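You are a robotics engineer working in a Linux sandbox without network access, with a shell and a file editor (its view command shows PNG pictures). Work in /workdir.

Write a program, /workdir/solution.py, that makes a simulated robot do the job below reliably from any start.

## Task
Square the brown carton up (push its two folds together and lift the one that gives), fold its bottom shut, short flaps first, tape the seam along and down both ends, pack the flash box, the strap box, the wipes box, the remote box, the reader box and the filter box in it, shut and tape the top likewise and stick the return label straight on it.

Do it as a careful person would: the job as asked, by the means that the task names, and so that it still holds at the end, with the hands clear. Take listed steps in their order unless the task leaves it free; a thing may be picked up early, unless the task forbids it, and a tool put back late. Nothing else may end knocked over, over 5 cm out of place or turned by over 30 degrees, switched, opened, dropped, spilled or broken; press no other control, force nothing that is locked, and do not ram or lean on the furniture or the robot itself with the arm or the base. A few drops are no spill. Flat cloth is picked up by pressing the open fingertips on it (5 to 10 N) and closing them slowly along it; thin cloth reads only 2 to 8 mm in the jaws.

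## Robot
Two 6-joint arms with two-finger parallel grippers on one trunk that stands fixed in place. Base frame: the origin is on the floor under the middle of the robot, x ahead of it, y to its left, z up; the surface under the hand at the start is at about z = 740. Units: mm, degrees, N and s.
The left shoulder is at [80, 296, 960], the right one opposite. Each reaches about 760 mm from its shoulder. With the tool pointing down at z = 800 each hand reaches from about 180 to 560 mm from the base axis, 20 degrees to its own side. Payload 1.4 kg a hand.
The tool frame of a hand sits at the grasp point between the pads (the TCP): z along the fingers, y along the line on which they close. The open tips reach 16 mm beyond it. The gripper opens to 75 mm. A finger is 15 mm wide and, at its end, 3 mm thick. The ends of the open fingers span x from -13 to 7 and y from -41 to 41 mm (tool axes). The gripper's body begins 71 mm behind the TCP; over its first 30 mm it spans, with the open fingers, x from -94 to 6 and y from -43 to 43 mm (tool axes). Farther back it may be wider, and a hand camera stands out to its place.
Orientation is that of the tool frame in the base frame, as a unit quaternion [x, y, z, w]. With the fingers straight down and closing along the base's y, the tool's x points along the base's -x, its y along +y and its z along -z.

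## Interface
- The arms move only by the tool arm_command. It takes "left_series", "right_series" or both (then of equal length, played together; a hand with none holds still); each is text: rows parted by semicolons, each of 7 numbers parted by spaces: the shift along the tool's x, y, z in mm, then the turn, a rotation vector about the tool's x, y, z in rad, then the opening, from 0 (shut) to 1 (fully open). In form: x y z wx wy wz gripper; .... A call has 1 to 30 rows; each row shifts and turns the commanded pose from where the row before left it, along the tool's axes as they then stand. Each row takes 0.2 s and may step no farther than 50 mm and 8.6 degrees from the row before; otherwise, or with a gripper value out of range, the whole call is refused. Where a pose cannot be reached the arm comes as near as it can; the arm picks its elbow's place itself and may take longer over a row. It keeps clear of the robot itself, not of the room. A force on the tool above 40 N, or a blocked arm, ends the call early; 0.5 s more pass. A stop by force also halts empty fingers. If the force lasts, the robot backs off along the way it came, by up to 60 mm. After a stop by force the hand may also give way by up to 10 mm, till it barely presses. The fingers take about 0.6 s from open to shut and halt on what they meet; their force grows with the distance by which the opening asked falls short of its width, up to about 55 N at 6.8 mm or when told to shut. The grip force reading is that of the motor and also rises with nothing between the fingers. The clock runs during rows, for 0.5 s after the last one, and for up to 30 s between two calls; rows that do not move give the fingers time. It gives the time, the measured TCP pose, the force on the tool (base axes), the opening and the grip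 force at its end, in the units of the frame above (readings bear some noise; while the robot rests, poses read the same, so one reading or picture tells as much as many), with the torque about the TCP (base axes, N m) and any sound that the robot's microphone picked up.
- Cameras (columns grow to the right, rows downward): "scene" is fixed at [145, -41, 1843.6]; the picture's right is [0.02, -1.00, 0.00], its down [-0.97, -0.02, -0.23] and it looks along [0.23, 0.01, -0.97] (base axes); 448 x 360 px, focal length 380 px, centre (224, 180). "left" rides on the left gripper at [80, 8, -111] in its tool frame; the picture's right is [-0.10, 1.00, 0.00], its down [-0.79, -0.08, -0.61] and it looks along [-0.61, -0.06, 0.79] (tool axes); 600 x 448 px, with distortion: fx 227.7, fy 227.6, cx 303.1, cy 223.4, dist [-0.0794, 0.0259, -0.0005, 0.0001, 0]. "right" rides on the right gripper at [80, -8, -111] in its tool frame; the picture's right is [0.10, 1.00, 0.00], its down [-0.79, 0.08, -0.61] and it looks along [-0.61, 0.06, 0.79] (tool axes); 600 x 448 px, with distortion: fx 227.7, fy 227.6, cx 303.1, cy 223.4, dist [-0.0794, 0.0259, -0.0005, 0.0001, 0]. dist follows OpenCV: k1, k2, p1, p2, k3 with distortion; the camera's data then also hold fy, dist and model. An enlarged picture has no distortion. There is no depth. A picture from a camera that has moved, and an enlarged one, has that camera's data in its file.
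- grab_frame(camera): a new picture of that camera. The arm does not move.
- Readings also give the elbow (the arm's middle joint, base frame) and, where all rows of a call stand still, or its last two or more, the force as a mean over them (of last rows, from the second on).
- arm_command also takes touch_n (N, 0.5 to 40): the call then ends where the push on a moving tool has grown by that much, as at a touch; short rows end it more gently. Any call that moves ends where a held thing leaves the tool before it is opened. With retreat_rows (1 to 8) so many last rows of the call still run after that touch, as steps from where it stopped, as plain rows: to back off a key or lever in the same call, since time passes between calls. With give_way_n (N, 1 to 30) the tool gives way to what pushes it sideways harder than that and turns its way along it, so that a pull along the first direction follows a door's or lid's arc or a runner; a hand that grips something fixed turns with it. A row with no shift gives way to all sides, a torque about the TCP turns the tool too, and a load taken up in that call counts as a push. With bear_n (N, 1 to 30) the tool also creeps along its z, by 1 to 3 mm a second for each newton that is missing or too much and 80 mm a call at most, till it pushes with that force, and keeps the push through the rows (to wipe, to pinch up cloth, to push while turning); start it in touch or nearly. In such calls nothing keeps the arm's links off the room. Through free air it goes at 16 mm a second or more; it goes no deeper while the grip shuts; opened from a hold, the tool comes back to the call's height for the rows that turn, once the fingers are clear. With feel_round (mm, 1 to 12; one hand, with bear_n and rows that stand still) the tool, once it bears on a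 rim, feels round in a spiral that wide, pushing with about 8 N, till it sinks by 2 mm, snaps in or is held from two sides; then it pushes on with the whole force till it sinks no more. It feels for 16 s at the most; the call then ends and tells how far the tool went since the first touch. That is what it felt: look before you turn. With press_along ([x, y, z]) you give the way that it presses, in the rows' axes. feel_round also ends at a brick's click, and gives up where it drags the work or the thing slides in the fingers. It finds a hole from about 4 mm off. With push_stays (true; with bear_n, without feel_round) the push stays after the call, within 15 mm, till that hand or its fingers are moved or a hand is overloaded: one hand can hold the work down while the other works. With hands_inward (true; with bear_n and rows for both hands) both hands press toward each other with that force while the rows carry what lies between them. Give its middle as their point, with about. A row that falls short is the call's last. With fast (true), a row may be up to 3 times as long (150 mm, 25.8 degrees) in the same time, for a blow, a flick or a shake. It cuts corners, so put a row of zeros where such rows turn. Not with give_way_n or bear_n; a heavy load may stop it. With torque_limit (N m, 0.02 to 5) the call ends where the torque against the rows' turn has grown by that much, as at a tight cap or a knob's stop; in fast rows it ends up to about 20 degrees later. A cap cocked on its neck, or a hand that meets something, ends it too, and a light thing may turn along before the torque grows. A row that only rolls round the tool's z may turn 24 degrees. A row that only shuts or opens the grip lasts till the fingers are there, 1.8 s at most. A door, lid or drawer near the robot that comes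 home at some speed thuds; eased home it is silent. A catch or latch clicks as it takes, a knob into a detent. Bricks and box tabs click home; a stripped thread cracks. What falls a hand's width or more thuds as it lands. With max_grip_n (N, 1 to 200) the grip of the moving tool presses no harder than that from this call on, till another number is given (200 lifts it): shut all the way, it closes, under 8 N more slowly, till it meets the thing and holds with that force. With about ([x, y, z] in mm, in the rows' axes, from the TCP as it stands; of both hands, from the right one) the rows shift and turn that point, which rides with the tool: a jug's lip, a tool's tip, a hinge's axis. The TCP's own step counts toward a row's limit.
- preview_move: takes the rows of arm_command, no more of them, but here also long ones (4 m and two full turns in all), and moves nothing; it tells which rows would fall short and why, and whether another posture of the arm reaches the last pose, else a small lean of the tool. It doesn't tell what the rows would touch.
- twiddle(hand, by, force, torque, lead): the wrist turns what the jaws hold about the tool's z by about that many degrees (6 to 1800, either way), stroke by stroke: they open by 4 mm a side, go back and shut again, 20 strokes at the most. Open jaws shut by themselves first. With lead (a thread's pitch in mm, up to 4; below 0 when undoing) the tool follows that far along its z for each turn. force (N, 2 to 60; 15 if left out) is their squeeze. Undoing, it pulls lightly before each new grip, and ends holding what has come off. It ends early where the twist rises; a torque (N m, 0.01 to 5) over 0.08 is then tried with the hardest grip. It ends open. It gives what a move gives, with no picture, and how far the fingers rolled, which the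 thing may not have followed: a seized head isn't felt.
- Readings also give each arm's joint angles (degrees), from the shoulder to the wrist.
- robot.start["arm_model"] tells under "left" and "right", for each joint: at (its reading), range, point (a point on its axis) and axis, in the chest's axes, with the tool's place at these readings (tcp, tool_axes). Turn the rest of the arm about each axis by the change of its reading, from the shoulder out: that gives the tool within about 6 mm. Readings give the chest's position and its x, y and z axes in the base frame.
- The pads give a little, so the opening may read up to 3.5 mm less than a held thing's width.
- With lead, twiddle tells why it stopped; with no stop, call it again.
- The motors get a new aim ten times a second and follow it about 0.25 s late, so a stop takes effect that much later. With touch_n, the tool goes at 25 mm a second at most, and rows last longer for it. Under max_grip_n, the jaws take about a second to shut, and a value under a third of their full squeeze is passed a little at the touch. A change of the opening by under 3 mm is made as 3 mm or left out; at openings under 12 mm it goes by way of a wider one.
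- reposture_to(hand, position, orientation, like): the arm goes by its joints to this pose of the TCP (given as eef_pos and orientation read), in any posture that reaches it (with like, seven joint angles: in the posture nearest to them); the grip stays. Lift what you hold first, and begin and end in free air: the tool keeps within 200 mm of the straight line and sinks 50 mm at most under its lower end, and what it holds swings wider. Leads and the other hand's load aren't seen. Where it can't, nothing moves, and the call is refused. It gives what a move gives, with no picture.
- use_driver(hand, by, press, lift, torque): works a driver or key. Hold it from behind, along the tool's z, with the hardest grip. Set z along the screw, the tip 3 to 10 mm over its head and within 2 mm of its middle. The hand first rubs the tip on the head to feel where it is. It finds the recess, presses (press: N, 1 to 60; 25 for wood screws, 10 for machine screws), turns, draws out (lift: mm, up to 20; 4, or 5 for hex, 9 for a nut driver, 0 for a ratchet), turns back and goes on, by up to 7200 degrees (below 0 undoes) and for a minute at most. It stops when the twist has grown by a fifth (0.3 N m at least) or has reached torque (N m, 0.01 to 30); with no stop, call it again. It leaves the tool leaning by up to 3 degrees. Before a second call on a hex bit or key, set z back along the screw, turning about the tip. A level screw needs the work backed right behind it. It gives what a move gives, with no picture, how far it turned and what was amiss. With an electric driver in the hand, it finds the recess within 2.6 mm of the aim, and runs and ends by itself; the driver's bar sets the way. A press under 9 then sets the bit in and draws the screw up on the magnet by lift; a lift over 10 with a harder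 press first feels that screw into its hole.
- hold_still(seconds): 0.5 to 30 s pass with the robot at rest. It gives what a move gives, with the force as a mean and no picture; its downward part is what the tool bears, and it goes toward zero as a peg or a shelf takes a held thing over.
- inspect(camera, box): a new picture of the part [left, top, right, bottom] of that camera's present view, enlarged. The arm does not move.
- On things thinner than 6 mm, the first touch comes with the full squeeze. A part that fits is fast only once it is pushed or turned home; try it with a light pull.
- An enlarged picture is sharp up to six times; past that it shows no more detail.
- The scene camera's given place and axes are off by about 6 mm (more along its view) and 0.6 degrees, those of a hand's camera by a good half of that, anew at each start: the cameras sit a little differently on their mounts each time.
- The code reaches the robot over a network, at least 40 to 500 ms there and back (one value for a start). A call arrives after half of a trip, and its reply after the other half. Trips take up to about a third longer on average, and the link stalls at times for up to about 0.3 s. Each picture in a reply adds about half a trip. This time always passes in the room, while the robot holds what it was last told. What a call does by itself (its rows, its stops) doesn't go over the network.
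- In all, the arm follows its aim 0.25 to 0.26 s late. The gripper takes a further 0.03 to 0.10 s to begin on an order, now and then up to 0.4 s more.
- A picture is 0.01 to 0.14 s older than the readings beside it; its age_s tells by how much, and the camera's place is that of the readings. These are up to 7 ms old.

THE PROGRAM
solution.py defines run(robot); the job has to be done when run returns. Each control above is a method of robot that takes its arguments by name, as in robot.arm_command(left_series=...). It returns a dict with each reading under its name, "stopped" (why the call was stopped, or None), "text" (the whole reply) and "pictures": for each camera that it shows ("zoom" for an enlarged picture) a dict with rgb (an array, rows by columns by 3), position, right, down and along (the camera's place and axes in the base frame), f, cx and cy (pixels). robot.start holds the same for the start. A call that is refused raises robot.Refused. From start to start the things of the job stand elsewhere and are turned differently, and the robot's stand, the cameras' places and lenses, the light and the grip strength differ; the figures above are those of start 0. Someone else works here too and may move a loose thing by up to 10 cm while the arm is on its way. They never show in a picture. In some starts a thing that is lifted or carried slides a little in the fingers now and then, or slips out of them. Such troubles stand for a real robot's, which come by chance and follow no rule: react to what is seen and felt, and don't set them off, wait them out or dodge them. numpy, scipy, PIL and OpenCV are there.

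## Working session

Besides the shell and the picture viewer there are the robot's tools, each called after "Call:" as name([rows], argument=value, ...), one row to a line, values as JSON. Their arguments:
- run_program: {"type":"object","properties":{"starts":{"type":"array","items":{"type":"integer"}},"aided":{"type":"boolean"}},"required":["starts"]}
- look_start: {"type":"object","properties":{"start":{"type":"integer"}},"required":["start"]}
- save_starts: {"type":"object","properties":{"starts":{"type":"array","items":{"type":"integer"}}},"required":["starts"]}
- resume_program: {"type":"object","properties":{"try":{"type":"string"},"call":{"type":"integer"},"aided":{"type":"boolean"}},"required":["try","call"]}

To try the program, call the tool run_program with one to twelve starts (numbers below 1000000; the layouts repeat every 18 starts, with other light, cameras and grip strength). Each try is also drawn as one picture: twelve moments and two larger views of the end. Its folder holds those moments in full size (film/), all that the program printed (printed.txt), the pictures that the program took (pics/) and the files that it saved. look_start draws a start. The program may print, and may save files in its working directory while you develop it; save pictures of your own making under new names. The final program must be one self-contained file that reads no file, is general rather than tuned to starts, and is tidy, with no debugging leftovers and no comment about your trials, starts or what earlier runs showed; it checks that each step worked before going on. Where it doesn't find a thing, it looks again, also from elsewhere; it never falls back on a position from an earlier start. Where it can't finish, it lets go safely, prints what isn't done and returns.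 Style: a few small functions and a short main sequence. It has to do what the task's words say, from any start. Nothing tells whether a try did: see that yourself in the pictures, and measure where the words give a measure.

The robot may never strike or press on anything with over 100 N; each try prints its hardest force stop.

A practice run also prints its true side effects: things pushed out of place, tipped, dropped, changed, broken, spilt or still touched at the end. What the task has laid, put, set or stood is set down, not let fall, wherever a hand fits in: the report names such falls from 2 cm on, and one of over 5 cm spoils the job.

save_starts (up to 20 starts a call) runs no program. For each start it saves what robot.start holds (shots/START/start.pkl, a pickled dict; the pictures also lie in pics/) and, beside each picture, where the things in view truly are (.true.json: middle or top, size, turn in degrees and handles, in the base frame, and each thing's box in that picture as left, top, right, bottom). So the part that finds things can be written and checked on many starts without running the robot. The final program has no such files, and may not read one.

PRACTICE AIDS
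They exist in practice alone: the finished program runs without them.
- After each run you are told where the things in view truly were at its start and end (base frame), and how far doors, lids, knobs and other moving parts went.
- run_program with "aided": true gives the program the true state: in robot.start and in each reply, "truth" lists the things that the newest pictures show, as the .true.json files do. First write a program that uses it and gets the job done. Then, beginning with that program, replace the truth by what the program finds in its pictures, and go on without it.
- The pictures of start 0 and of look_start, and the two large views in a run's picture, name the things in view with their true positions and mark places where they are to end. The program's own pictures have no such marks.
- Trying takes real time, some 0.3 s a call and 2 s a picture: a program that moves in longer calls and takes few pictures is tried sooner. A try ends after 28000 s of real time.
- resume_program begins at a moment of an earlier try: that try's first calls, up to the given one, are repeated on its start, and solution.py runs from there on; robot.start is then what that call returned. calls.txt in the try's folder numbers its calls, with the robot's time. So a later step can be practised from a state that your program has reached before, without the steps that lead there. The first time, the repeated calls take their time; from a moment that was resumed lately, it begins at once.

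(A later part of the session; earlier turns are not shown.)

View /workdir/pics/m.png

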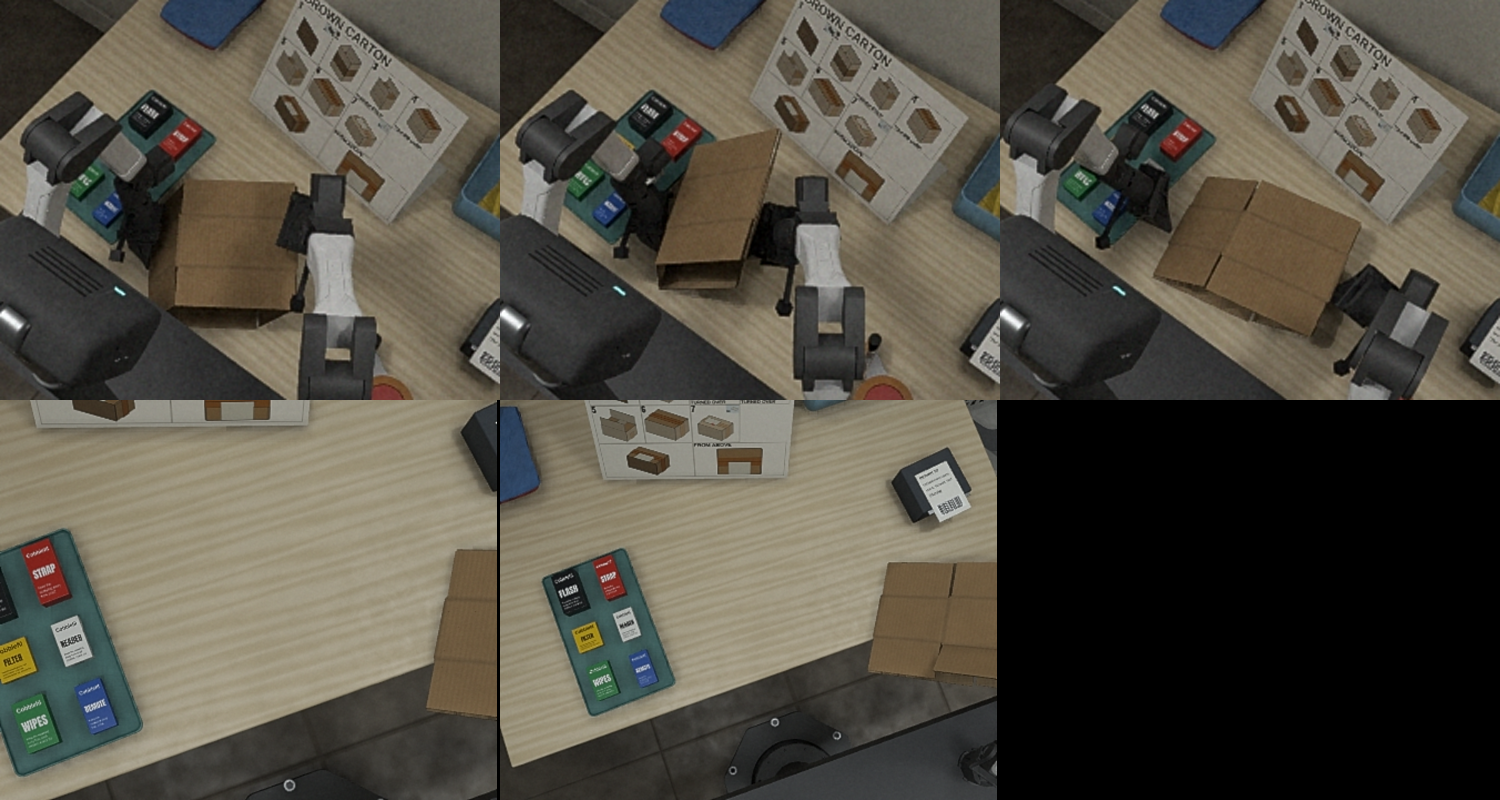

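```bash
cd /workdir; wc -l src/*.py; cat src/1_arm.py
```

```text
  236 src/1_arm.py
  231 src/2_rig.py
  211 src/3_see.py
  120 src/4_things.py
   73 src/5_calib.py
  191 src/6_bench.py
  270 src/7_plans.py
  161 src/8_planner.py
  249 src/9_job.py
 1742 total
"""Sets up a flat carton, tapes its bottom, packs six boxes, tapes its top and labels it.

Lengths are in mm, angles in degrees and forces in N. All places are in the calibrated base frame.
"""
import contextlib
import functools
import itertools
import re
from collections import namedtuple

import cv2
import numpy as np
from scipy.optimize import least_squares
from scipy.spatial.transform import Rotation


class Failed(Exception):
    """A step could not be done."""


# ---------------------------------------------------------------- geometry

X, Y, Z = np.eye(3)
ZERO = np.zeros(3)
DOWN = np.diag([-1., 1., -1.])
TABLE = 740
RANDOM = np.random.default_rng(0)


def vec(*values):
    return np.array(values, float)


def norm(v):
    return np.linalg.norm(v, axis=-1)


def sin(deg):
    return np.sin(np.radians(deg))


def cos(deg):
    return np.cos(np.radians(deg))


def atan2(y, x):
    return np.degrees(np.arctan2(y, x))


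def wrap(deg, period=360):
    return (deg + period / 2) % period - period / 2


def rot(axis, deg):
    """Rotation matrices about a unit axis, for one angle or an array of them."""
    cross = np.array([[0, -axis[2], axis[1]], [axis[2], 0, -axis[0]], [-axis[1], axis[0], 0]])
    deg = np.asarray(deg, float)[..., None, None]
    return np.eye(3) + sin(deg) * cross + (1 - cos(deg)) * (cross @ cross)


def rotvec(R):
    return Rotation.from_matrix(R).as_rotvec(degrees=True)


def turned(v):
    return Rotation.from_rotvec(v, degrees=True).as_matrix()


def lean(left=0, ahead=0, yaw=0):
    """Tool pointing down, its top leaning to the left and its tip ahead, all turned by yaw."""
    return rot(Z, yaw) @ rot(X, -left) @ rot(Y, -ahead) @ DOWN


def corners(low, high):
    return np.array(list(itertools.product(*zip(low, high))), float)


class Place(namedtuple('Place', 'x y yaw')):
    """A frame that lies level; heights in it are those of the base frame."""

    @property
    def R(self):
        return rot(Z, self.yaw)

    def at(self, *local):
        return self.world(vec(*local))

    def world(self, points):
        return points @ self.R.T + vec(self.x, self.y, 0)

    def local(self, points):
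        return (points - vec(self.x, self.y, 0)) @ self.R

    def moved(self, x=0, y=0, yaw=0):
        return Place(*self.at(x, y, 0)[:2], self.yaw + yaw)

    def apart(self, other):
        """How far a point 100 mm out is moved at most by going from this place to the other."""
        return np.hypot(self.x - other.x, self.y - other.y) + 1.75 * abs(wrap(self.yaw - other.yaw))

    def toward(self, end, share):
        return Place(*(vec(*self) + share * (vec(*end.facing(self.yaw, 360)) - self)))

    def facing(self, yaw, period=180):
        """The same place, described with the one of its equivalent turns that is nearest to yaw."""
        return self._replace(yaw=yaw + wrap(self.yaw - yaw, period))


class Block(namedtuple('Block', 'place low high')):
    """An upright box between two corners, which are given in a place's frame."""

    def distance(self, points):
        local = self.place.local(points)
        out = np.maximum(vec(*self.low) - local, local - vec(*self.high))
        return norm(np.maximum(out, 0)) + np.minimum(out.max(-1), 0)

    def corners(self):
        return self.place.world(corners(self.low, self.high))


# ---------------------------------------------------------------- arm model

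LEFT, RIGHT = HANDS = 'left', 'right'
SIDE = {LEFT: 1, RIGHT: -1}
SHOULDER = {hand: vec(60, 300 * SIDE[hand], 960) for hand in HANDS}
AXES = np.array([Z, Y, Y, Y, X, Z])
LINKS = np.array([(20, 0, 0), (0, 0, 264), (-60, 0, 245), (0, 0, 73.9), (0, 0, 0), (43.9, 0, 166.4)])
LOWER, UPPER = vec(-140, -88, 20, -88, -88, -118), vec(140, 118, 168, 88, 88, 118)
SERVO_GIVE = np.degrees(1 / vec(80, 80, 80, 10, 10, 10))  # degrees per N m, shown by the readings
GEAR_GIVE = vec(0, .035, 0, .3, .3, 0)  # degrees per N m, hidden from the readings
WEIGHTS = [(1, 13.7, (0, 0, 132)), (2, 9.8, (-30, 0, 122)), (3, 4.4, (0, 0, 37)), (4, 3.9, (0, 0, 38)),
           (5, 6.9, (0, 0, 95))]  # joint, weight and where it acts in that joint's frame
LINK_BALLS = {1: [(0, 0, 130, 45)], 2: [(0, 0, 0, 55), (-55, 0, 70, 42), (-60, 0, 150, 42)],
              3: [(0, 0, 0, 42), (-55, 0, 74, 38)], 4: [(0, 0, 0, 35)]}  # for each joint: middles and radii
HAND_BALLS = np.array([(-20, 20, -80, 28), (-20, -20, -80, 28), (-70, 20, -85, 28), (-70, -20, -85, 28),
                       (-44, 0, -120, 32), (87, 0, -125, 20), (50, 0, -125, 12), (15, 0, -125, 12)], float)
FINGER_BALLS = np.array([(-3, 1, 8, 9), (-12, 4, -14, 15), (-20, 8, -45, 22), (-62, 8, -50, 24)], float)
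TIP = vec(-2, 0, 17)
ORIGIN = Place(0, 0, 0)
TRUNK = [Block(ORIGIN, (-300, -420, 0), (150, 420, 890)), Block(ORIGIN, (-150, -70, 0), (30, 70, 2000))]


def chain(q, base=ZERO):
    """Origin and axes of each joint's frame, and last of the tool."""
    p, R, frames = base + np.zeros(np.shape(q)[:-1] + (3,)), np.eye(3), []
    for axis, link, angle in zip(AXES, LINKS, np.moveaxis(q, -1, 0)):
        R = R @ rot(axis, angle)
        frames.append((p, R))
        p = p + R @ link
    return frames + [(p, R)]


def forward(q, base):
    return chain(q, base)[-1]


def inverse(p, R, base):
    """Joint angles for a tool pose; out of reach, the elbow's angle falls below its limit."""
    wrist = p - R @ LINKS[5] - base
    swing = atan2(wrist[..., 1], wrist[..., 0])
    M = rot(Z, -swing) @ R
    pitch = wrap(atan2(M[..., 0, 2], M[..., 2, 2]) - 120) + 120
    tilt = -np.degrees(np.arcsin(np.clip(M[..., 1, 2], -1, 1)))
    M = rot(X, -tilt) @ rot(Y, -pitch) @ M
    out, up = norm(wrist[..., :2]) - 20 - 73.9 * sin(pitch), wrist[..., 2] - 73.9 * cos(pitch)
    upper, fore = norm(LINKS[1:3])
    stretch = (out ** 2 + up ** 2 - upper ** 2 - fore ** 2) / (2 * upper * fore)
    bend = np.degrees(np.arccos(np.clip(stretch, -1, 1))) - 100 * np.maximum(stretch - 1, 0)
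    lift = atan2(out, up) - atan2(fore * sin(bend), upper + fore * cos(bend))
    bend = bend + atan2(60, 245)
    return np.stack([swing, lift, bend, pitch - lift - bend, tilt, atan2(M[..., 1, 0], M[..., 0, 0])], -1)


def slack(q):
    """Degrees that are left to each joint's limits."""
    return np.minimum(q - LOWER, UPPER - q)


def torques(frames, point, force, last=5):
    """Joint torques (N m) from a force at a point of the link behind the joint last."""
    return np.stack([(R @ axis * np.cross(point - p, force)).sum(-1) * (joint <= last)
                     for joint, (axis, (p, R)) in enumerate(zip(AXES, frames))], -1) / 1000


def sag(q):
    frames = chain(q)
    return GEAR_GIVE * sum(torques(frames, frames[joint][0] + frames[joint][1] @ vec(*at), -weight * Z, joint)
                           for joint, weight, at in WEIGHTS)


def balls(q, base, opening, held=()):
    """Middles and radii of balls that cover an arm and what it holds."""
    frames, finger = chain(q, base), FINGER_BALLS + vec(0, opening / 2, 0, 0)
    groups = [*LINK_BALLS.items(), (6, [*HAND_BALLS, *finger, *(finger * vec(1, -1, 1, 1)), *held])]
    middles = [frames[joint][0][..., None, :] + vec(*group)[:, :3] @ np.swapaxes(frames[joint][1], -1, -2)
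               for joint, group in groups]
    return np.concatenate(middles, -2), vec(*(ball[3] for _, group in groups for ball in group))


class Way(namedtuple('Way', 'p R grip force at', defaults=(0, ZERO, TIP))):
    """Puts the tool's point at on p, with the axes R, the jaws grip mm apart, pushing with force."""

    @property
    def tcp(self):
        return self.p - self.R @ self.at

    def but(self, shift=ZERO, **changes):
        return self._replace(p=self.p + shift, **changes)

    def toward(self, end, count):
        """Evenly spaced ways from this one to end."""
        p, turn = self.tcp + self.R @ end.at, rotvec(self.R.T @ end.R)
        return [Way(p + u * (end.p - p), self.R @ turned(u * turn), end.grip,
                    self.force + u * (end.force - self.force), end.at) for u in np.arange(1, count + 1) / count]


class Grasp(namedtuple('Grasp', 'p R')):
    """The tool's pose in the frame of what it holds."""

    def local(self, points):
        return (points - self.p) @ self.R

    def pose(self, p, R):
        """The held thing's pose for one of the tool."""
        return p - R @ self.R.T @ self.p, R @ self.R.T

    def slid(self, x, z, angle):
        return Grasp(self.p + self.R @ (x, 0, z), self.R @ rot(Y, angle))

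    def way(self, at, point, axes, grip=0, force=ZERO):
        """Puts the held thing's point at on point, with these axes."""
        return Way(point, axes @ self.R, grip, force, self.local(at))


Load = namedtuple('Load', 'weight middle balls', defaults=(0, ZERO, ()))  # in the tool's frame
```

```bash
cd /workdir; cat src/2_rig.py
```

```text
# ---------------------------------------------------------------- moving

RESTS = [vec(swing, -8, 110, 72, 0, 0) for swing in (20, 60, 105)]


class Arm:
    """One arm: its calibration, its last readings and what it was last told."""

    def __init__(self, hand, reply):
        self.hand, self.base = hand, SHOULDER[hand]
        self.load, self.held, self.grasp = Load(), None, None
        self.offsets, self.mount = np.zeros((2, 6))
        self.read(reply)
        self.mounted = Lens.of(reply['pictures'][hand], self.reading)
        self.aim, self.sent = Way(ZERO, DOWN, self.width), None
        self.adopt()

    def read(self, reply):
        hand, side = self.hand, SIDE[self.hand]
        swing, lift, _, bend, pitch, tilt, roll = self.angles = reply[hand + '_joint angles']
        self.q = vec(-side * swing, lift, bend, pitch, -side * (tilt - 90), -side * roll)
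        self.reading = vec(*reply[hand + '_eef_pos']), Rotation.from_quat(reply[hand + '_orientation']).as_matrix()
        self.force, self.width = vec(*reply[hand + '_wrist_force']), reply[hand + '_gripper_width']

    def adopt(self):
        """Takes the measured pose as the commanded one, which it roughly is after a stop."""
        self.sent, self.aim, self.unsure = self.reading, Way(*self.pose(), self.aim.grip, ZERO, ZERO), True

    def carry(self, thing=None, grasp=None):
        """Notes what the hand holds, and how."""
        self.held, self.grasp, self.load = thing, grasp, Load()
        if thing:
            _, _, weight, middle, cover = thing.freight
            self.load = Load(weight, grasp.local(middle), np.c_[grasp.local(cover[:, :3]), cover[:, 3]])

    def burden(self, q, force=ZERO, at=TIP):
        frames = chain(q)
        p, R = frames[-1]
        return torques(frames, p + R @ self.load.middle, -self.load.weight * Z) - torques(frames, p + R @ at, force)

    def joints(self):
        return self.q + self.offsets + sag(self.q) + GEAR_GIVE * self.burden(self.q)

    def pose(self):
        return forward(self.joints(), self.base)

    def point(self, at=TIP):
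        p, R = self.pose()
        return p + R @ at

    def solve(self, ways):
        return inverse(np.array([way.tcp for way in ways]), np.array([way.R for way in ways]), self.base)

    def way(self, q, grip=0):
        return Way(*forward(q, self.base), grip, ZERO, ZERO)

    def command(self, way):
        """The pose to ask for so that the soft arm takes up a way and pushes as it says."""
        q, = self.solve([way])
        q = q - self.offsets - sag(q) - (SERVO_GIVE + GEAR_GIVE) * self.burden(q, way.force, way.at)
        return forward(np.clip(q, LOWER + 1, UPPER - 1), SHOULDER[self.hand])

    def balls(self):
        return balls(self.joints(), self.base, self.width, self.load.balls)


def ball_gaps(middles, radii, others, sizes):
    """How far each ball of one arm is from the other arm, less the margin that the robot keeps round their links."""
    radii, sizes = (each + 12 * (np.arange(len(each)) < 7) for each in (radii, sizes))
    return (norm(middles[..., None, :] - others[..., None, :, :]) - sizes).min(-1) - radii


def row_text(start, end, grip):
    (p0, R0), (p1, R1) = start, end
    return ' '.join('%.5f' % v for v in (*(R0.T @ (p1 - p0)), *np.radians(rotvec(R0.T @ R1)), min(grip / 75, 1)))


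def rows_between(start, end, step, turn):
    return int(max(norm(end[0] - start[0]) / step, norm(rotvec(start[1].T @ end[1])) / turn)) + 1


class Rig:
    """The robot with its calibration, and the obstacles that it knows of."""

    def __init__(self, robot):
        self.robot, self.heard, self.moving = robot, '', False
        self.arms = {hand: Arm(hand, robot.start) for hand in HANDS}
        self.left, self.right = self.arms.values()
        self.scene, self.scene_error = Lens.of(robot.start['pictures']['scene']), np.zeros(6)
        self.wood = {}
        self.blocks = {'table': [Block(ORIGIN, (0, -900, 0), (900, 900, 825)),
                                 Block(ORIGIN, (575, -900, 0), (1500, 900, 1100))]}

    def call(self, name, **arguments):
        reply = getattr(self.robot, name)(**arguments)
        for arm in self.arms.values():
            arm.read(reply)
        self.moving = name != 'hold_still'
        self.heard += reply.get('heard', '')
        return reply

    def wait(self, seconds=.5):
        self.call('hold_still', seconds=seconds)

    def move(self, step=15, turn=7, left=(), right=(), **options):
        """Leads one hand or both through their ways, in step. Gives the reason if they were stopped."""
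        paths = {arm: ways for arm, ways in ((self.left, left), (self.right, right)) if ways}
        todo = [[arm.aim for arm in paths]]
        for ends in zip(*paths.values()):
            count = max(max(rows_between((a.tcp, a.R), (b.tcp, b.R), step, turn), int(norm(b.force - a.force) / 3) + 1)
                        for a, b in zip(todo[-1], ends))
            todo += zip(*(a.toward(b, count) for a, b in zip(todo[-1], ends)))
        todo, stopped = todo[1:], None
        while todo and not stopped:
            rows, sent = [], [arm.sent for arm in paths]
            while todo and len(rows) < 30:
                poses = [Way(*arm.command(way), at=ZERO) for arm, way in zip(paths, todo[0])]
                parts = max(rows_between(a, b, 48, 8.4) for a, b in zip(sent, poses))
                sent = [Way(*a, at=ZERO).toward(b, parts)[0][:2] for a, b in zip(sent, poses)]
                rows.append(list(zip(todo[0] if parts > 1 else todo.pop(0), sent)))
            stopped = self.play(dict(zip(paths, zip(*rows))), options)
            if not stopped and any(norm(arm.point(arm.aim.at) - arm.aim.p) > 45 for arm in paths):
                stopped = 'held back'
        return stopped

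    def play(self, rows, options):
        poses = {arm: [arm.sent] + [pose for _, pose in rows[arm]] for arm in rows}
        series = {arm.hand + '_series': ';'.join(row_text(before, pose, way.grip)
                                                 for before, (way, pose) in zip(poses[arm], rows[arm])) for arm in rows}
        reply = self.call('arm_command', **series, **options)
        stopped = reply['stopped']
        row = stopped and "row's line" in stopped and re.search(r'in row (\d+)', stopped)
        for arm in rows:
            arm.aim, arm.sent = rows[arm][-1]
            if stopped or any(key.startswith(arm.hand + ' hand out of reach') for key in reply):
                arm.adopt()
            if row:
                (start, _), (end, R) = poses[arm][int(row[1]) - 1:int(row[1]) + 1]
                line = end - start
                arm.sent = start + line * ((arm.reading[0] - start) @ line) / max(line @ line, 1e-6), R
        return stopped

    def go(self, hand, *ways, **options):
        return self.move(**{hand: ways}, **options)

    def clearance(self, hand, q, grip, ignore=()):
        """Least distance from an arm in the postures q to the obstacles and the other arm; fingertips may come nearer."""
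        middles, radii = balls(q, self.arms[hand].base, grip, self.arms[hand].load.balls)
        radii = radii - 12 * np.isin(radii, FINGER_BALLS[:2, 3])
        blocks = TRUNK + [block for name in self.blocks if name not in ignore for block in self.blocks[name]]
        gaps = [block.distance(middles) - radii for block in blocks]
        for name, other in self.arms.items():
            if name != hand and name not in ignore:
                gaps.append(ball_gaps(middles, radii, *other.balls()))
        return np.min(gaps, (0, -1))

    def route(self, hand, start, end, grip):
        """Postures that lead from start to end with room to spare, by as short a way as is found."""
        def judged(stops):
            u = np.linspace(0, 1, 14)[:, None]
            q = (stops[:, :-1, None] * (1 - u) + stops[:, 1:, None] * u).reshape(len(stops), -1, 6)
            away = np.minimum(abs(q - start).max(-1) + rooms[0], abs(q - end).max(-1) + rooms[1])
            lack = np.maximum(np.minimum(away - 3, 25) - self.clearance(hand, q, grip), 0).max(-1)
            cost = norm(np.diff(stops, axis=1) * vec(1, 1, 1, .6, .6, .4)).sum(-1) + 12 * lack
            return stops[cost.argmin()], lack[cost.argmin()]

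        rooms = self.clearance(hand, np.array([start, end]), grip)
        best, lack = judged(np.linspace(start, end, 4)[None])
        for spread in (12, 25, 12, 40, 20, 8, 50, 25, 12, 6):
            if lack < 2:
                break
            stops = np.repeat(best[None], 80, 0)
            stops[1:, 1:3] += spread * (RANDOM.normal(size=(79, 1, 6)) + RANDOM.normal(size=(79, 2, 6))) / 1.4
            stops[:, 1:3] = np.clip(stops[:, 1:3], LOWER + 5, UPPER - 5)
            best, lack = judged(stops)
        if lack > 20:
            raise Failed(f'there is no free way for the {hand} arm')
        return best

    def travel(self, hand, way):
        """Takes a hand through free air to a way, round what is known to stand there."""
        arm = self.arms[hand]
        start, end = np.clip(arm.solve([arm.aim, way]), LOWER, UPPER)
        stops = self.route(hand, start, end, max(arm.width, way.grip))
        postures = [q for a, b in zip(stops, stops[1:]) for q in np.linspace(a, b, int(abs(b - a).max() / 6) + 2)[1:]]
        stopped = self.go(hand, *(arm.way(q, way.grip) for q in postures[:-1]), way, step=48, turn=8.4)
        if stopped:
            raise Failed(f'the {hand} arm was stopped on its way')
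        if arm.unsure:
            with contextlib.suppress(self.robot.Refused):
                self.call('reposture_to', hand=hand, position=arm.sent[0].tolist(), like=list(arm.angles),
                          orientation=Rotation.from_matrix(arm.sent[1]).as_quat().tolist())
                arm.unsure = False

    def rest(self, hand, level=0):
        """Draws an empty arm back, the farther the higher the level."""
        arm = self.arms[hand]
        way = arm.way(RESTS[level] * vec(SIDE[hand], 1, 1, 1, 1, 1))
        if norm(arm.aim.tcp - way.tcp) > 1:
            self.travel(hand, way)

    def lens(self, camera, given=None):
        """A camera's lens as calibrated, for its whole picture or for the given uncorrected one."""
        arm = self.arms.get(camera)
        if arm:
            return (given or arm.mounted).nudged(arm.mount).carried(*arm.pose())
        return (given or self.scene).nudged(self.scene_error)

    def picture(self, points, camera):
        """An enlarged picture of the room round these points, and its uncorrected lens."""
        lens = self.lens(camera)
        pixels = np.clip(lens.project(points), 0, lens.size)
        half = lens.size / 2 * np.clip((np.ptp(pixels, axis=0) / lens.size).max(), 1 / 7, 1)
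        middle = np.clip((pixels.min(0) + pixels.max(0)) / 2, half, lens.size - half)
        shot = self.robot.inspect(camera=camera, box=[int(v) for v in (*(middle - half), *(middle + half))])
        picture = shot['pictures']['zoom']
        return picture['rgb'], Lens.of(picture, self.arms[camera].reading if camera in HANDS else None)

    def view(self, points, camera='scene', arms_too=False):
        """A sorted picture of the room round these points, taken at rest; the arms count as unseen."""
        if self.moving:
            self.wait()
        rgb, given = self.picture(points, camera)
        lens = self.lens(camera, given)
        if camera not in self.wood:
            self.wood[camera] = wood_tint(rgb, lens)
        kinds = sort_pixels(rgb, lens, self.wood[camera])
        for arm in () if arms_too else self.arms.values():
            blank(kinds, lens, *balls(arm.joints(), arm.base, arm.width))
        return View(lens, kinds, given, norm(points.mean(0) - lens.position) / lens.f)
```

```bash
cd /workdir; cat src/3_see.py src/4_things.py src/5_calib.py
```

```text
# ---------------------------------------------------------------- seeing

class Lens(namedtuple('Lens', 'position axes f centre size')):
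    """A pinhole camera; the columns of axes are the picture's right, its down and the line of sight."""

    @staticmethod
    def of(picture, tool=None):
        """A picture's lens, in the base frame or in that of a tool with this pose."""
        axes = np.column_stack([picture['right'], picture['down'], picture['along']])
        lens = Lens(vec(*picture['position']), Rotation.from_matrix(axes).as_matrix(), picture['f'],
                    vec(picture['cx'], picture['cy']), vec(*picture['rgb'].shape[1::-1]))
        return lens.carried(-tool[0] @ tool[1], tool[1].T) if tool else lens

    def depth(self, points):
        return (points - self.position) @ self.axes[:, 2]

    def project(self, points):
        local = (points - self.position) @ self.axes
        return self.centre + self.f * local[..., :2] / np.maximum(local[..., 2:], 20)

    def lift(self, pixels, height):
        """The points at a height that are seen at these pixels."""
        flat = (np.asarray(pixels) - self.centre) / self.f
        rays = flat @ self.axes[:, :2].T + self.axes[:, 2]
        return self.position + rays * (height - self.position[2]) / rays[..., 2:]

    def carried(self, p, R):
        return self._replace(position=p + R @ self.position, axes=R @ self.axes)

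    def nudged(self, error):
        return self._replace(position=self.position + error[:3], axes=turned(error[3:]) @ self.axes)


def hidden(eye, points, middles, radii):
    """Tells for each point whether one of the balls lies between it and the eye."""
    rays = points - eye
    far = norm(rays)[..., None]
    along = np.clip((rays / far) @ (middles - eye).T, 0, far)
    return (norm(eye + along[..., None] * (rays / far)[..., None, :] - middles) < radii).any(-1)



UNSEEN, WOOD, CARD, TAPE, TEAL, RED, GREEN, BLUE, YELLOW, GREY, DARK, WHITE = KINDS = range(12)
TINTS = [(WOOD, 0, 0), (CARD, .12, .15), (TAPE, .28, .42), (TAPE, .36, .8), (TEAL, -.4, -.14), (TEAL, -.27, -.14),
         (RED, .42, -.12), (RED, .8, -.05), (GREEN, -.6, .2), (GREEN, -.3, .05), (BLUE, -.6, -.65), (BLUE, -.28, -.4),
         (YELLOW, .1, 1.1), (YELLOW, .03, .6), (GREY, -.08, -.16)]  # log red/green, log green/blue, against the table's
SHADES = {WOOD: 0, CARD: -.45, TEAL: -.8}  # log brightness against the table's


def tones(rgb):
    """Log brightness and tint of each pixel."""
    logs = np.log(cv2.GaussianBlur(rgb.astype(np.float32), (0, 0), .8) + 3)
    return logs.mean(-1), -np.diff(logs, axis=-1)


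def table_pixels(lens):
    """Tells which pixels show the middle of the table, or what lies on it."""
    points = lens.lift(np.indices(lens.size.astype(int)).T + .5, TABLE)
    return (lens.depth(points) > 0) & (abs(points[..., :2] - (580, 50)) < (230, 520)).all(-1)


def wood_tint(rgb, lens):
    """The table's tint in a camera: the commonest one round that of pale wood."""
    tints, middle = tones(rgb)[1][table_pixels(lens)], vec(.09, .18)
    for reach in (.15, .1, .06, .06, .04, .04):
        middle = np.median(tints[norm(tints - middle) < reach], 0)
    return middle


def sort_pixels(rgb, lens, wood):
    """The kind of stuff that each pixel shows."""
    light, tint = tones(rgb)
    known = np.array(TINTS, np.float32)
    kinds = known[norm(tint[..., None, :] - (known[:, 1:] + wood)).argmin(-1), 0].astype(np.uint8)
    for region in (table_pixels(lens), True):
        levels = np.concatenate([light[region & (kinds == kind)] - shade for kind, shade in SHADES.items()])
        if len(levels) > 10000:
            break
    light = light - np.percentile(levels if len(levels) else light, 65)
    kinds[(kinds == GREY) & (light > -.3)] = WHITE
    kinds[np.isin(kinds, (GREY, WOOD)) & (light < -.8) | (kinds == TEAL) & (light < -1.5)] = DARK
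    return kinds


def blank(kinds, lens, middles, radii):
    """Marks as unseen what may be one of these balls."""
    cover = np.zeros_like(kinds)
    for middle, radius in zip(middles, radii):
        if lens.depth(middle) > radius:
            size = lens.f * (radius / lens.depth(middle) + .012)
            cv2.circle(cover, lens.project(middle).astype(int).tolist(), int(size), 1, -1)
    kinds[(cover > 0) & np.isin(kinds, (GREY, DARK, WHITE))] = UNSEEN


def paint(own, also=(), either=()):
    """What each kind of pixel counts for a part that covers it."""
    worth = np.full(len(KINDS), -1.)
    worth[[UNSEEN, *either]], worth[list(also)], worth[list(own)] = 0, .4, 1
    return worth


def solid(shape):
    """The parts of a shape that stand for stuff, and not for empty room round it."""
    return [(points, worth) for points, worth in shape if worth.max() > 0]


def halo(low, high, kinds):
    """A part for room that has to be empty of these kinds."""
    return corners(low, high), paint([], either=set(KINDS) - set(kinds))


def posed(shape, p, R):
    return [(p + points @ R.T, worth) for points, worth in shape]


class View(namedtuple('View', 'lens kinds given scale')):
    """A sorted picture. A shape is a list of convex parts (points, paint), of which the later ones hide the earlier."""

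    def drawn(self, shape):
        canvas = np.zeros_like(self.kinds)
        for number, (points, _) in enumerate(shape, 1):
            outline = cv2.convexHull((16 * self.lens.project(points) - 8).astype(np.int32))
            cv2.fillConvexPoly(canvas, outline, number, shift=4)
        return canvas

    def areas(self, shape):
        """The area, in square mm, of each kind of stuff that each part covers."""
        bins = [len(shape) + 1, len(KINDS)]
        counts = cv2.calcHist([self.drawn(shape), self.kinds], [0, 1], None, bins, [0, bins[0], 0, bins[1]])[1:]
        return counts * self.scale ** 2

    def score(self, shape):
        return (self.areas(shape) * [worth for _, worth in shape]).sum()

    def match(self, shape):
        """How well the visible part of a shape agrees with the picture, from -1 to 1."""
        return self.score(shape) / (self.areas(solid(shape))[:, 1:].sum() + 20)

    def seen(self, shape):
        """The share of a shape that is neither hidden nor outside the picture."""
        lens, shape = self.lens, solid(shape)
        wide = self._replace(lens=lens._replace(f=lens.f / 4, centre=(lens.centre + 1.5 * lens.size) / 4))
        return min(((self.drawn(shape) > 0) & (self.kinds > 0)).sum() / (16 * (wide.drawn(shape) > 0).sum() + 1), 1)

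    def marks(self, shape, pose, reach):
        """Rows of a point on a shape's outline, the pixel near it that shows this edge, and the edge's normal."""
        canvas, rows = self.drawn(posed(shape, *pose)), []
        for points, worth in shape:
            pixels = self.lens.project(pose[0] + points @ pose[1].T)
            ring = cv2.convexHull(pixels.astype(np.float32), returnPoints=False)[:, 0]
            for a, b in zip(ring, np.roll(ring, -1)):
                count, line = int(min(norm(points[b] - points[a]) / 2.5, 6) + .5), pixels[b] - pixels[a]
                for u in (np.arange(count) + .5) / max(count, 1):
                    at, normal = points[a] + u * (points[b] - points[a]), vec(line[1], -line[0]) / (norm(line) + 1e-9)
                    pixel = self.edge(pose[0] + pose[1] @ at, normal, worth, reach, canvas)
                    rows += [] if pixel is None else [(*at, *pixel, *normal)]
        return np.array(rows)

    def edge(self, point, normal, worth, reach, canvas):
        """The pixel within reach of a point, along the normal, where a part ends against a light ground."""
        span = int(reach * self.lens.f / max(self.lens.depth(point), 60)) + 4
        pixels = self.lens.project(point) + np.arange(-span, span, .5)[:, None] * normal
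        if self.lens.depth(point) < 60 or (pixels < 0).any() or (pixels >= self.lens.size).any():
            return None
        column, row = pixels.astype(int).T
        kinds = self.kinds[row, column]
        inside, outside = worth[kinds] == 1, (worth[kinds] < 0) & (kinds != DARK) & (kinds != GREY)
        gain = np.cumsum(1. * inside - outside)
        best = np.flatnonzero(gain == gain.max())
        k = int(best.mean())
        if canvas[row[2 * span + 6], column[2 * span + 6]] or np.ptp(best) > 4 or not 5 < k < len(gain) - 6:
            return None
        clean = inside[max(k - 10, 0):k - 1].mean() > .8 and outside[k + 2:k + 12].mean() > .8
        return pixels[k] + normal / 4 if clean else None

    def blobs(self, kinds, height, least):
        """Where the patches of these kinds lie that are larger than least, if they are at this height."""
        _, _, stats, middles = cv2.connectedComponentsWithStats(np.isin(self.kinds, kinds).astype(np.uint8))
        points = self.lens.lift(middles[1:] + .5, height)
        areas = stats[1:, cv2.CC_STAT_AREA] * (norm(points - self.lens.position) / self.lens.f) ** 2
        return [points[k] for k in np.argsort(-areas) if areas[k] > least and REGION.distance(points[k]) < 0]


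REGION = Block(ORIGIN, (160, -800, 0), (720, 800, 2000))


def climb(worth, start, steps, halvings=4):
    """Seeks the numbers for which worth is greatest, by steps that grow ever shorter."""
    x, moves = vec(*start), np.diag(vec(*steps))
    best = worth(x)
    for _ in range(halvings + 1):
        for _ in range(12):
            before = x
            for move in (*moves, *-moves, None):
                trial = x + (x - before if move is None else move)
                if (value := worth(trial)) > best:
                    x, best = trial, value
            if x is before:
                break
        moves = moves / 2
    return x


def fit(views, model, start, steps, halvings=4, spread=np.inf):
    """The model's numbers that agree best with the views; spread tells how far they should stray from start."""
    def worth(x):
        shape = model(*x)
        return sum(view.score(shape) for view in views) - 30 * (((x - start) / spread) ** 2).sum()

    return climb(worth, start, steps, halvings)


# ---------------------------------------------------------------- the things of the job

NEUTRAL, COLOURED = (GREY, DARK, WHITE), (RED, GREEN, BLUE, YELLOW)
BROWN = paint([CARD, TAPE], either=[*COLOURED, DARK])
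CONTENTS = paint([CARD, TAPE, *COLOURED], NEUTRAL)
GUN_LEVEL = 769
ROLLER = vec(238.5, -33.5, GUN_LEVEL)  # in the lying gun's frame, whose x runs from the handle to the head
OPEN, HALF_SHUT, AJAR, SHUT = (0, 0, 0, 0), (0, 85, 0, 85), (50, 85, 50, 85), (90, 90, 90, 90)

# shape and solids are in the thing's frame; clue: kinds of pixel, the point that they show and their least area;
# period: the turn after which it looks the same; match: how well a picture has to agree
Thing = namedtuple('Thing', 'name shape solids clue period match freight', defaults=[None])
# what the jaws read on a thing and how hard they grip it, its weight and where that acts, and balls that cover it
Freight = namedtuple('Freight', 'width squeeze weight middle balls')


def drum(x, y, radius, half):
    return np.array([(x + radius * cos(a), y + radius * sin(a), z) for a in range(0, 360, 18) for z in (-half, half)])


def placed(shape, x, y, yaw):
    return posed(shape, vec(x, y, 0), rot(Z, yaw))


def box_thing(name, length, width, height, kinds):
    low, high = (-length / 2, -width / 2, 744), (length / 2, width / 2, 744 + height)
    shape = [halo(vec(*low) - (12, 12, 0), vec(*high) + (12, 12, 0), kinds[:1]),
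             (corners(low, high), paint(kinds, set(NEUTRAL) - set(kinds), COLOURED))]
    level = 744 + height / 2
    return Thing(name + ' box', shape, [(low, high)], (kinds, (0, 0, high[2]), 500), 90 if length == width else 180, .6,
                 Freight(width - .5, 25, 1, level * Z, vec(*((x * (length / 2 - 16), 0, level, 22) for x in (-1, 0, 1)))))


@functools.cache
def carton(height, upper=OPEN, lower=OPEN, axes=((1, 0, 0), (0, 1, 0), (0, 0, 1)), shear=90):
    """The carton with its middle at a height and with these axes: x along the seam, z to the upper flaps.

    The flaps' angles count inward and are given for the left, near, right and far one.
    """
    across = vec(cos(shear), sin(shear), 0)
    ring = [x * X + y * across for x, y in ((110, 75), (-110, 75), (-110, -75), (110, -75))]
    parts = []
    for a, b, inward, *angles in zip(ring, np.roll(ring, -1, 0), (-Y, X, Y, -X), upper, lower):
        hinges = [np.array([end + side * 50.5 * Z - thick * inward for end in (a, b) for thick in (-1, 1.5)])
                  for side in (1, -1)]
        parts += [np.vstack(hinges)] + [np.vstack([hinge, hinge + 76 * (side * cos(angle) * Z + sin(angle) * inward)])
                                        for side, hinge, angle in zip((1, -1), hinges, angles)]
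    contents = [(corners((-100, -65, -45), (100, 65, 15)), CONTENTS)] * (lower == SHUT)
    shape = posed([(points, BROWN) for points in parts] + contents, height * Z, vec(*axes).T)
    low, high = points_of(shape).min(0), points_of(shape).max(0)
    return Thing('carton', [halo(low - (20, 20, 0), high + 20, [CARD]), (points_of(shape), 0 * BROWN), *shape],
                 [(low, high)], ((CARD,), (0, 0, height), 3000), 180, .58)


def points_of(shape):
    return np.vstack([points for points, _ in solid(shape)])


def lying(shear=90):
    """The open carton on a long wall, with its bottom flaps toward -x."""
    return carton(742 + 75 * sin(shear), axes=((0, -1, 0), (0, 0, 1), (-1, 0, 0)), shear=shear)


GUN_SHAPE = [(drum(235, -32.5, 11.5, 27), paint([DARK], [TAPE, CARD, GREY])),
             (corners((-57, -9.5, -15), (70, 9.5, 15)), paint([RED])),
             (drum(131, 26, 54, 25), paint([TAPE, RED], [CARD]))]
GUN_BALLS = vec((-40, 0, 16), (0, 0, 16), (105, 3, 30), (105, 50, 30), (155, 3, 30), (155, 50, 30), (195, -12, 30),
                (228, -25, 28))
GUN = Thing('tape gun', posed(GUN_SHAPE, GUN_LEVEL * Z, np.eye(3)),
            [((-57, -11, 0), (73, 11, 787)), ((77, -28, 0), (185, 80, 798)), ((170, -45, 0), (250, 20, 798))],
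            ((TAPE,), (131, 26, 785), 500), 360, .65,
            Freight(21.8, 200, 4.6, vec(60, 10, 773), np.insert(GUN_BALLS, 2, GUN_LEVEL, 1)))
TRAY = Thing('tray', [(np.vstack([drum(x, y, 15, 6) for x in (-150, 150) for y in (-85, 85)]) + 746 * Z,
                       paint([TEAL], [*COLOURED, *NEUTRAL]))],
             [((-165, -100, 0), (165, 100, 753))], ((TEAL,), (0, 0, 746), 2000), 180, .55)
FLAT = Thing('carton', [(corners((-127, -185, 742), (127, 185, 750)), BROWN)], [((-127, -185, 0), (127, 185, 753))],
             ((CARD,), (0, 0, 746), 3000), 180, .8)
FEEDER = Thing('label feeder', [(corners((-24, -59, 740), (84, 59, 811)), paint([DARK, GREY], [TEAL], [WHITE])),
                                (corners((-57, -38, 815), (57, 38, 815)), paint([WHITE], [GREY], [DARK]))],
               [((-57, -60, 0), (85, 60, 816))], ((WHITE,), (0, 0, 815), 1500), 360, .75)
LEAFLET = Thing('leaflet', [(np.array([(x, y, z) for x, z in ((0, 742), (134, 1005)) for y in (-210, 210)]),
                             paint([WHITE, CARD, TAPE], [GREY], [DARK])),
                            (corners((-40, -210, TABLE), (-2, 210, TABLE)), 3 * paint([], either=set(KINDS) - {WHITE}))],
                [((22 * k, -210, 0), (195, 210, 785 + 44 * k)) for k in range(6)], None, 360, .3)
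TOP = Thing('table', [(corners((0, -620, TABLE), (820, 620, TABLE)),
                       paint([WOOD], [CARD, TAPE, TEAL, *COLOURED], [WHITE]))],
            [((0, -620, 0), (820, 620, TABLE)), ((520, -620, 0), (820, 620, 880))], None, 360, .4)
UPSIDE_DOWN, UPRIGHT = 866.5, 792.5  # heights of the carton's middle
PAPER = paint([WHITE], [GREY, DARK])
HELD_LABEL = Thing('label', [(vec(*((x, y, z) for x, z in ((10, 0), (111, -26)) for y in (-38, 38))), PAPER)], [], None,
                   360, .4, Freight(.3, 200, 0, ZERO, vec((45, 0, -8, 40), (90, 0, -20, 40))))
STUCK_LABEL = Thing('label', [(corners((-57, -38, 846), (57, 38, 846)), PAPER)], [], ((WHITE,), (0, 0, 846), 1500), 180, .6)
ON_END = carton(TABLE + 111, SHUT, OPEN, ((0, 0, -1), (0, 1, 0), (1, 0, 0)))._replace(period=360)
BOXES = [box_thing('flash', 88, 52, 40, (DARK, GREY)), box_thing('strap', 90, 44, 32, (RED,)),
         box_thing('wipes', 76, 48, 28, (GREEN,)), box_thing('remote', 74, 40, 26, (BLUE,)),
         box_thing('reader', 66, 42, 22, (WHITE, GREY)), box_thing('filter', 54, 54, 20, (YELLOW,))]


def fingers(width):
    sections = (16.5, (0, 6), 2.5), (13.5, (-4.5, 7), 3.8), (-15, (-29.6, 6.3), 10.8)
    one = np.array([(x, width / 2 + y, z) for z, ends, thick in sections for x in ends for y in (0, thick)])
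    return [(one * vec(1, side, 1), paint([DARK, GREY])) for side in (1, -1)]


def search(views, shape, starts):
    """The best place for a shape that is found from any of these starts."""
    def model(*x):
        return placed(shape, *x)

    def lack(x):
        return -sum(view.score(model(*x)) for view in views)

    tries = [fit(views, model, start, (12, 12, 6), 1) for start in sorted(starts, key=lack)[:4]]
    return Place(*fit(views, model, min(tries, key=lack), (4, 4, 2), 3))


def around(points, margin):
    return corners(points.min(0) - vec(margin, margin, 0), points.max(0) + vec(margin, margin, 0))


# ---------------------------------------------------------------- calibration

Shot = namedtuple('Shot', 'camera hand q width view')  # hand: the one whose fingers are shown, if any
ERROR_SIZES = vec(5, 5, 8, .5, .5, .5, *2 * (.7, .7, .7, 2.5, 2.5, 2.5, 3, 3, 3, .3, .3, .3, 10, 5, 5))


class Calibration:
    """Finds the errors of the scene camera, the joints and the hands' cameras from outlines in pictures."""

    def __init__(self, shots, things, places):
        self.shots, self.shapes, self.places = shots, [thing.shape for thing in things], np.array(places)
        self.sizes = np.r_[ERROR_SIZES, np.full(self.places.size, 50)]
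        self.errors, self.sightings = np.zeros(len(self.sizes)), []

    @staticmethod
    def split(errors):
        """The scene camera's error, and for each hand its joints' offsets, its camera's error and its base."""
        return errors[:6], {hand: (row[:6], row[6:12], SHOULDER[hand] + row[12:])
                            for hand, row in zip(HANDS, errors[6:36].reshape(2, -1))}

    def frames(self, errors):
        """For each shot its lens, and the poses of the things and last of the fingers."""
        scene, arms = self.split(errors)
        things = [(vec(x, y, 0), rot(Z, yaw)) for x, y, yaw in self.places + errors[36:].reshape(-1, 3)]
        tools = {hand: zip(*forward(np.array([s.q for s in self.shots if s.hand == hand]) + offsets, base))
                 for hand, (offsets, _, base) in arms.items()}
        for shot in self.shots:
            tool, lens = shot.hand and next(tools[shot.hand]), shot.view.given
            yield (lens.nudged(arms[shot.hand][1]).carried(*tool) if shot.camera in HANDS else lens.nudged(scene),
                   things + [tool])

    def gather(self, reach):
        """Pairs points on the outlines with pixels; without a reach, only those of the fingers in the scene."""
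        self.sightings = []
        for number, (shot, (lens, poses)) in enumerate(zip(self.shots, self.frames(self.errors))):
            view, found = shot.view._replace(lens=lens), {}
            if shot.hand and (reach or shot.camera == 'scene'):
                pose = poses[-1] if reach else self.seek_fingers(view, shot.width, *poses[-1])
                found[-1] = view.marks(fingers(shot.width), pose, .4 * (reach or 10))
            if reach and not (shot.hand and shot.camera == 'scene'):
                found.update({k: view.marks(shape, poses[k], reach) for k, shape in enumerate(self.shapes)})
            self.sightings += [(number, body, marks) for body, marks in found.items() if len(marks) > 2]

    @staticmethod
    def seek_fingers(view, width, p, R):
        room = [halo((-25, side * (width / 2 - 12), -2), (18, side * (width / 2 + 16), 28), (DARK, GREY))
                for side in (1, -1)]
        shape, shifts = room + fingers(width), itertools.product(range(-40, 41, 4), range(-40, 41, 4), [0])
        return max((p + view.lens.axes @ shift for shift in shifts), key=lambda p: view.score(posed(shape, p, R))), R

    def misses(self, errors):
        frames, misses = list(self.frames(errors)), []
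        for number, body, marks in self.sightings:
            lens, (p, R) = frames[number][0], frames[number][1][body]
            points = p + marks[:, :3] @ R.T
            misses.append(((lens.project(points) - marks[:, 3:5]) * marks[:, 5:]).sum(1) * lens.depth(points) / lens.f)
        return np.concatenate(misses)

    def costs(self, errors):
        """Misses that count for less the farther out they are and the more of them one outline has."""
        weights = np.concatenate([np.full(len(marks), 6 / len(marks)) for *_, marks in self.sightings])
        misses = self.misses(errors)
        return np.r_[np.sign(misses) * np.sqrt(weights * np.log1p(misses ** 2 / 4.5)), errors / self.sizes]

    def solve(self):
        for reach in (0, 20, 10, 6, 6):
            self.gather(reach)
            if len(self.sightings) < 8:
                raise Failed('the cameras do not show the fingers')
            self.errors = least_squares(self.costs, self.errors, x_scale=self.sizes, max_nfev=7).x
        return np.median(abs(self.misses(self.errors)))
```

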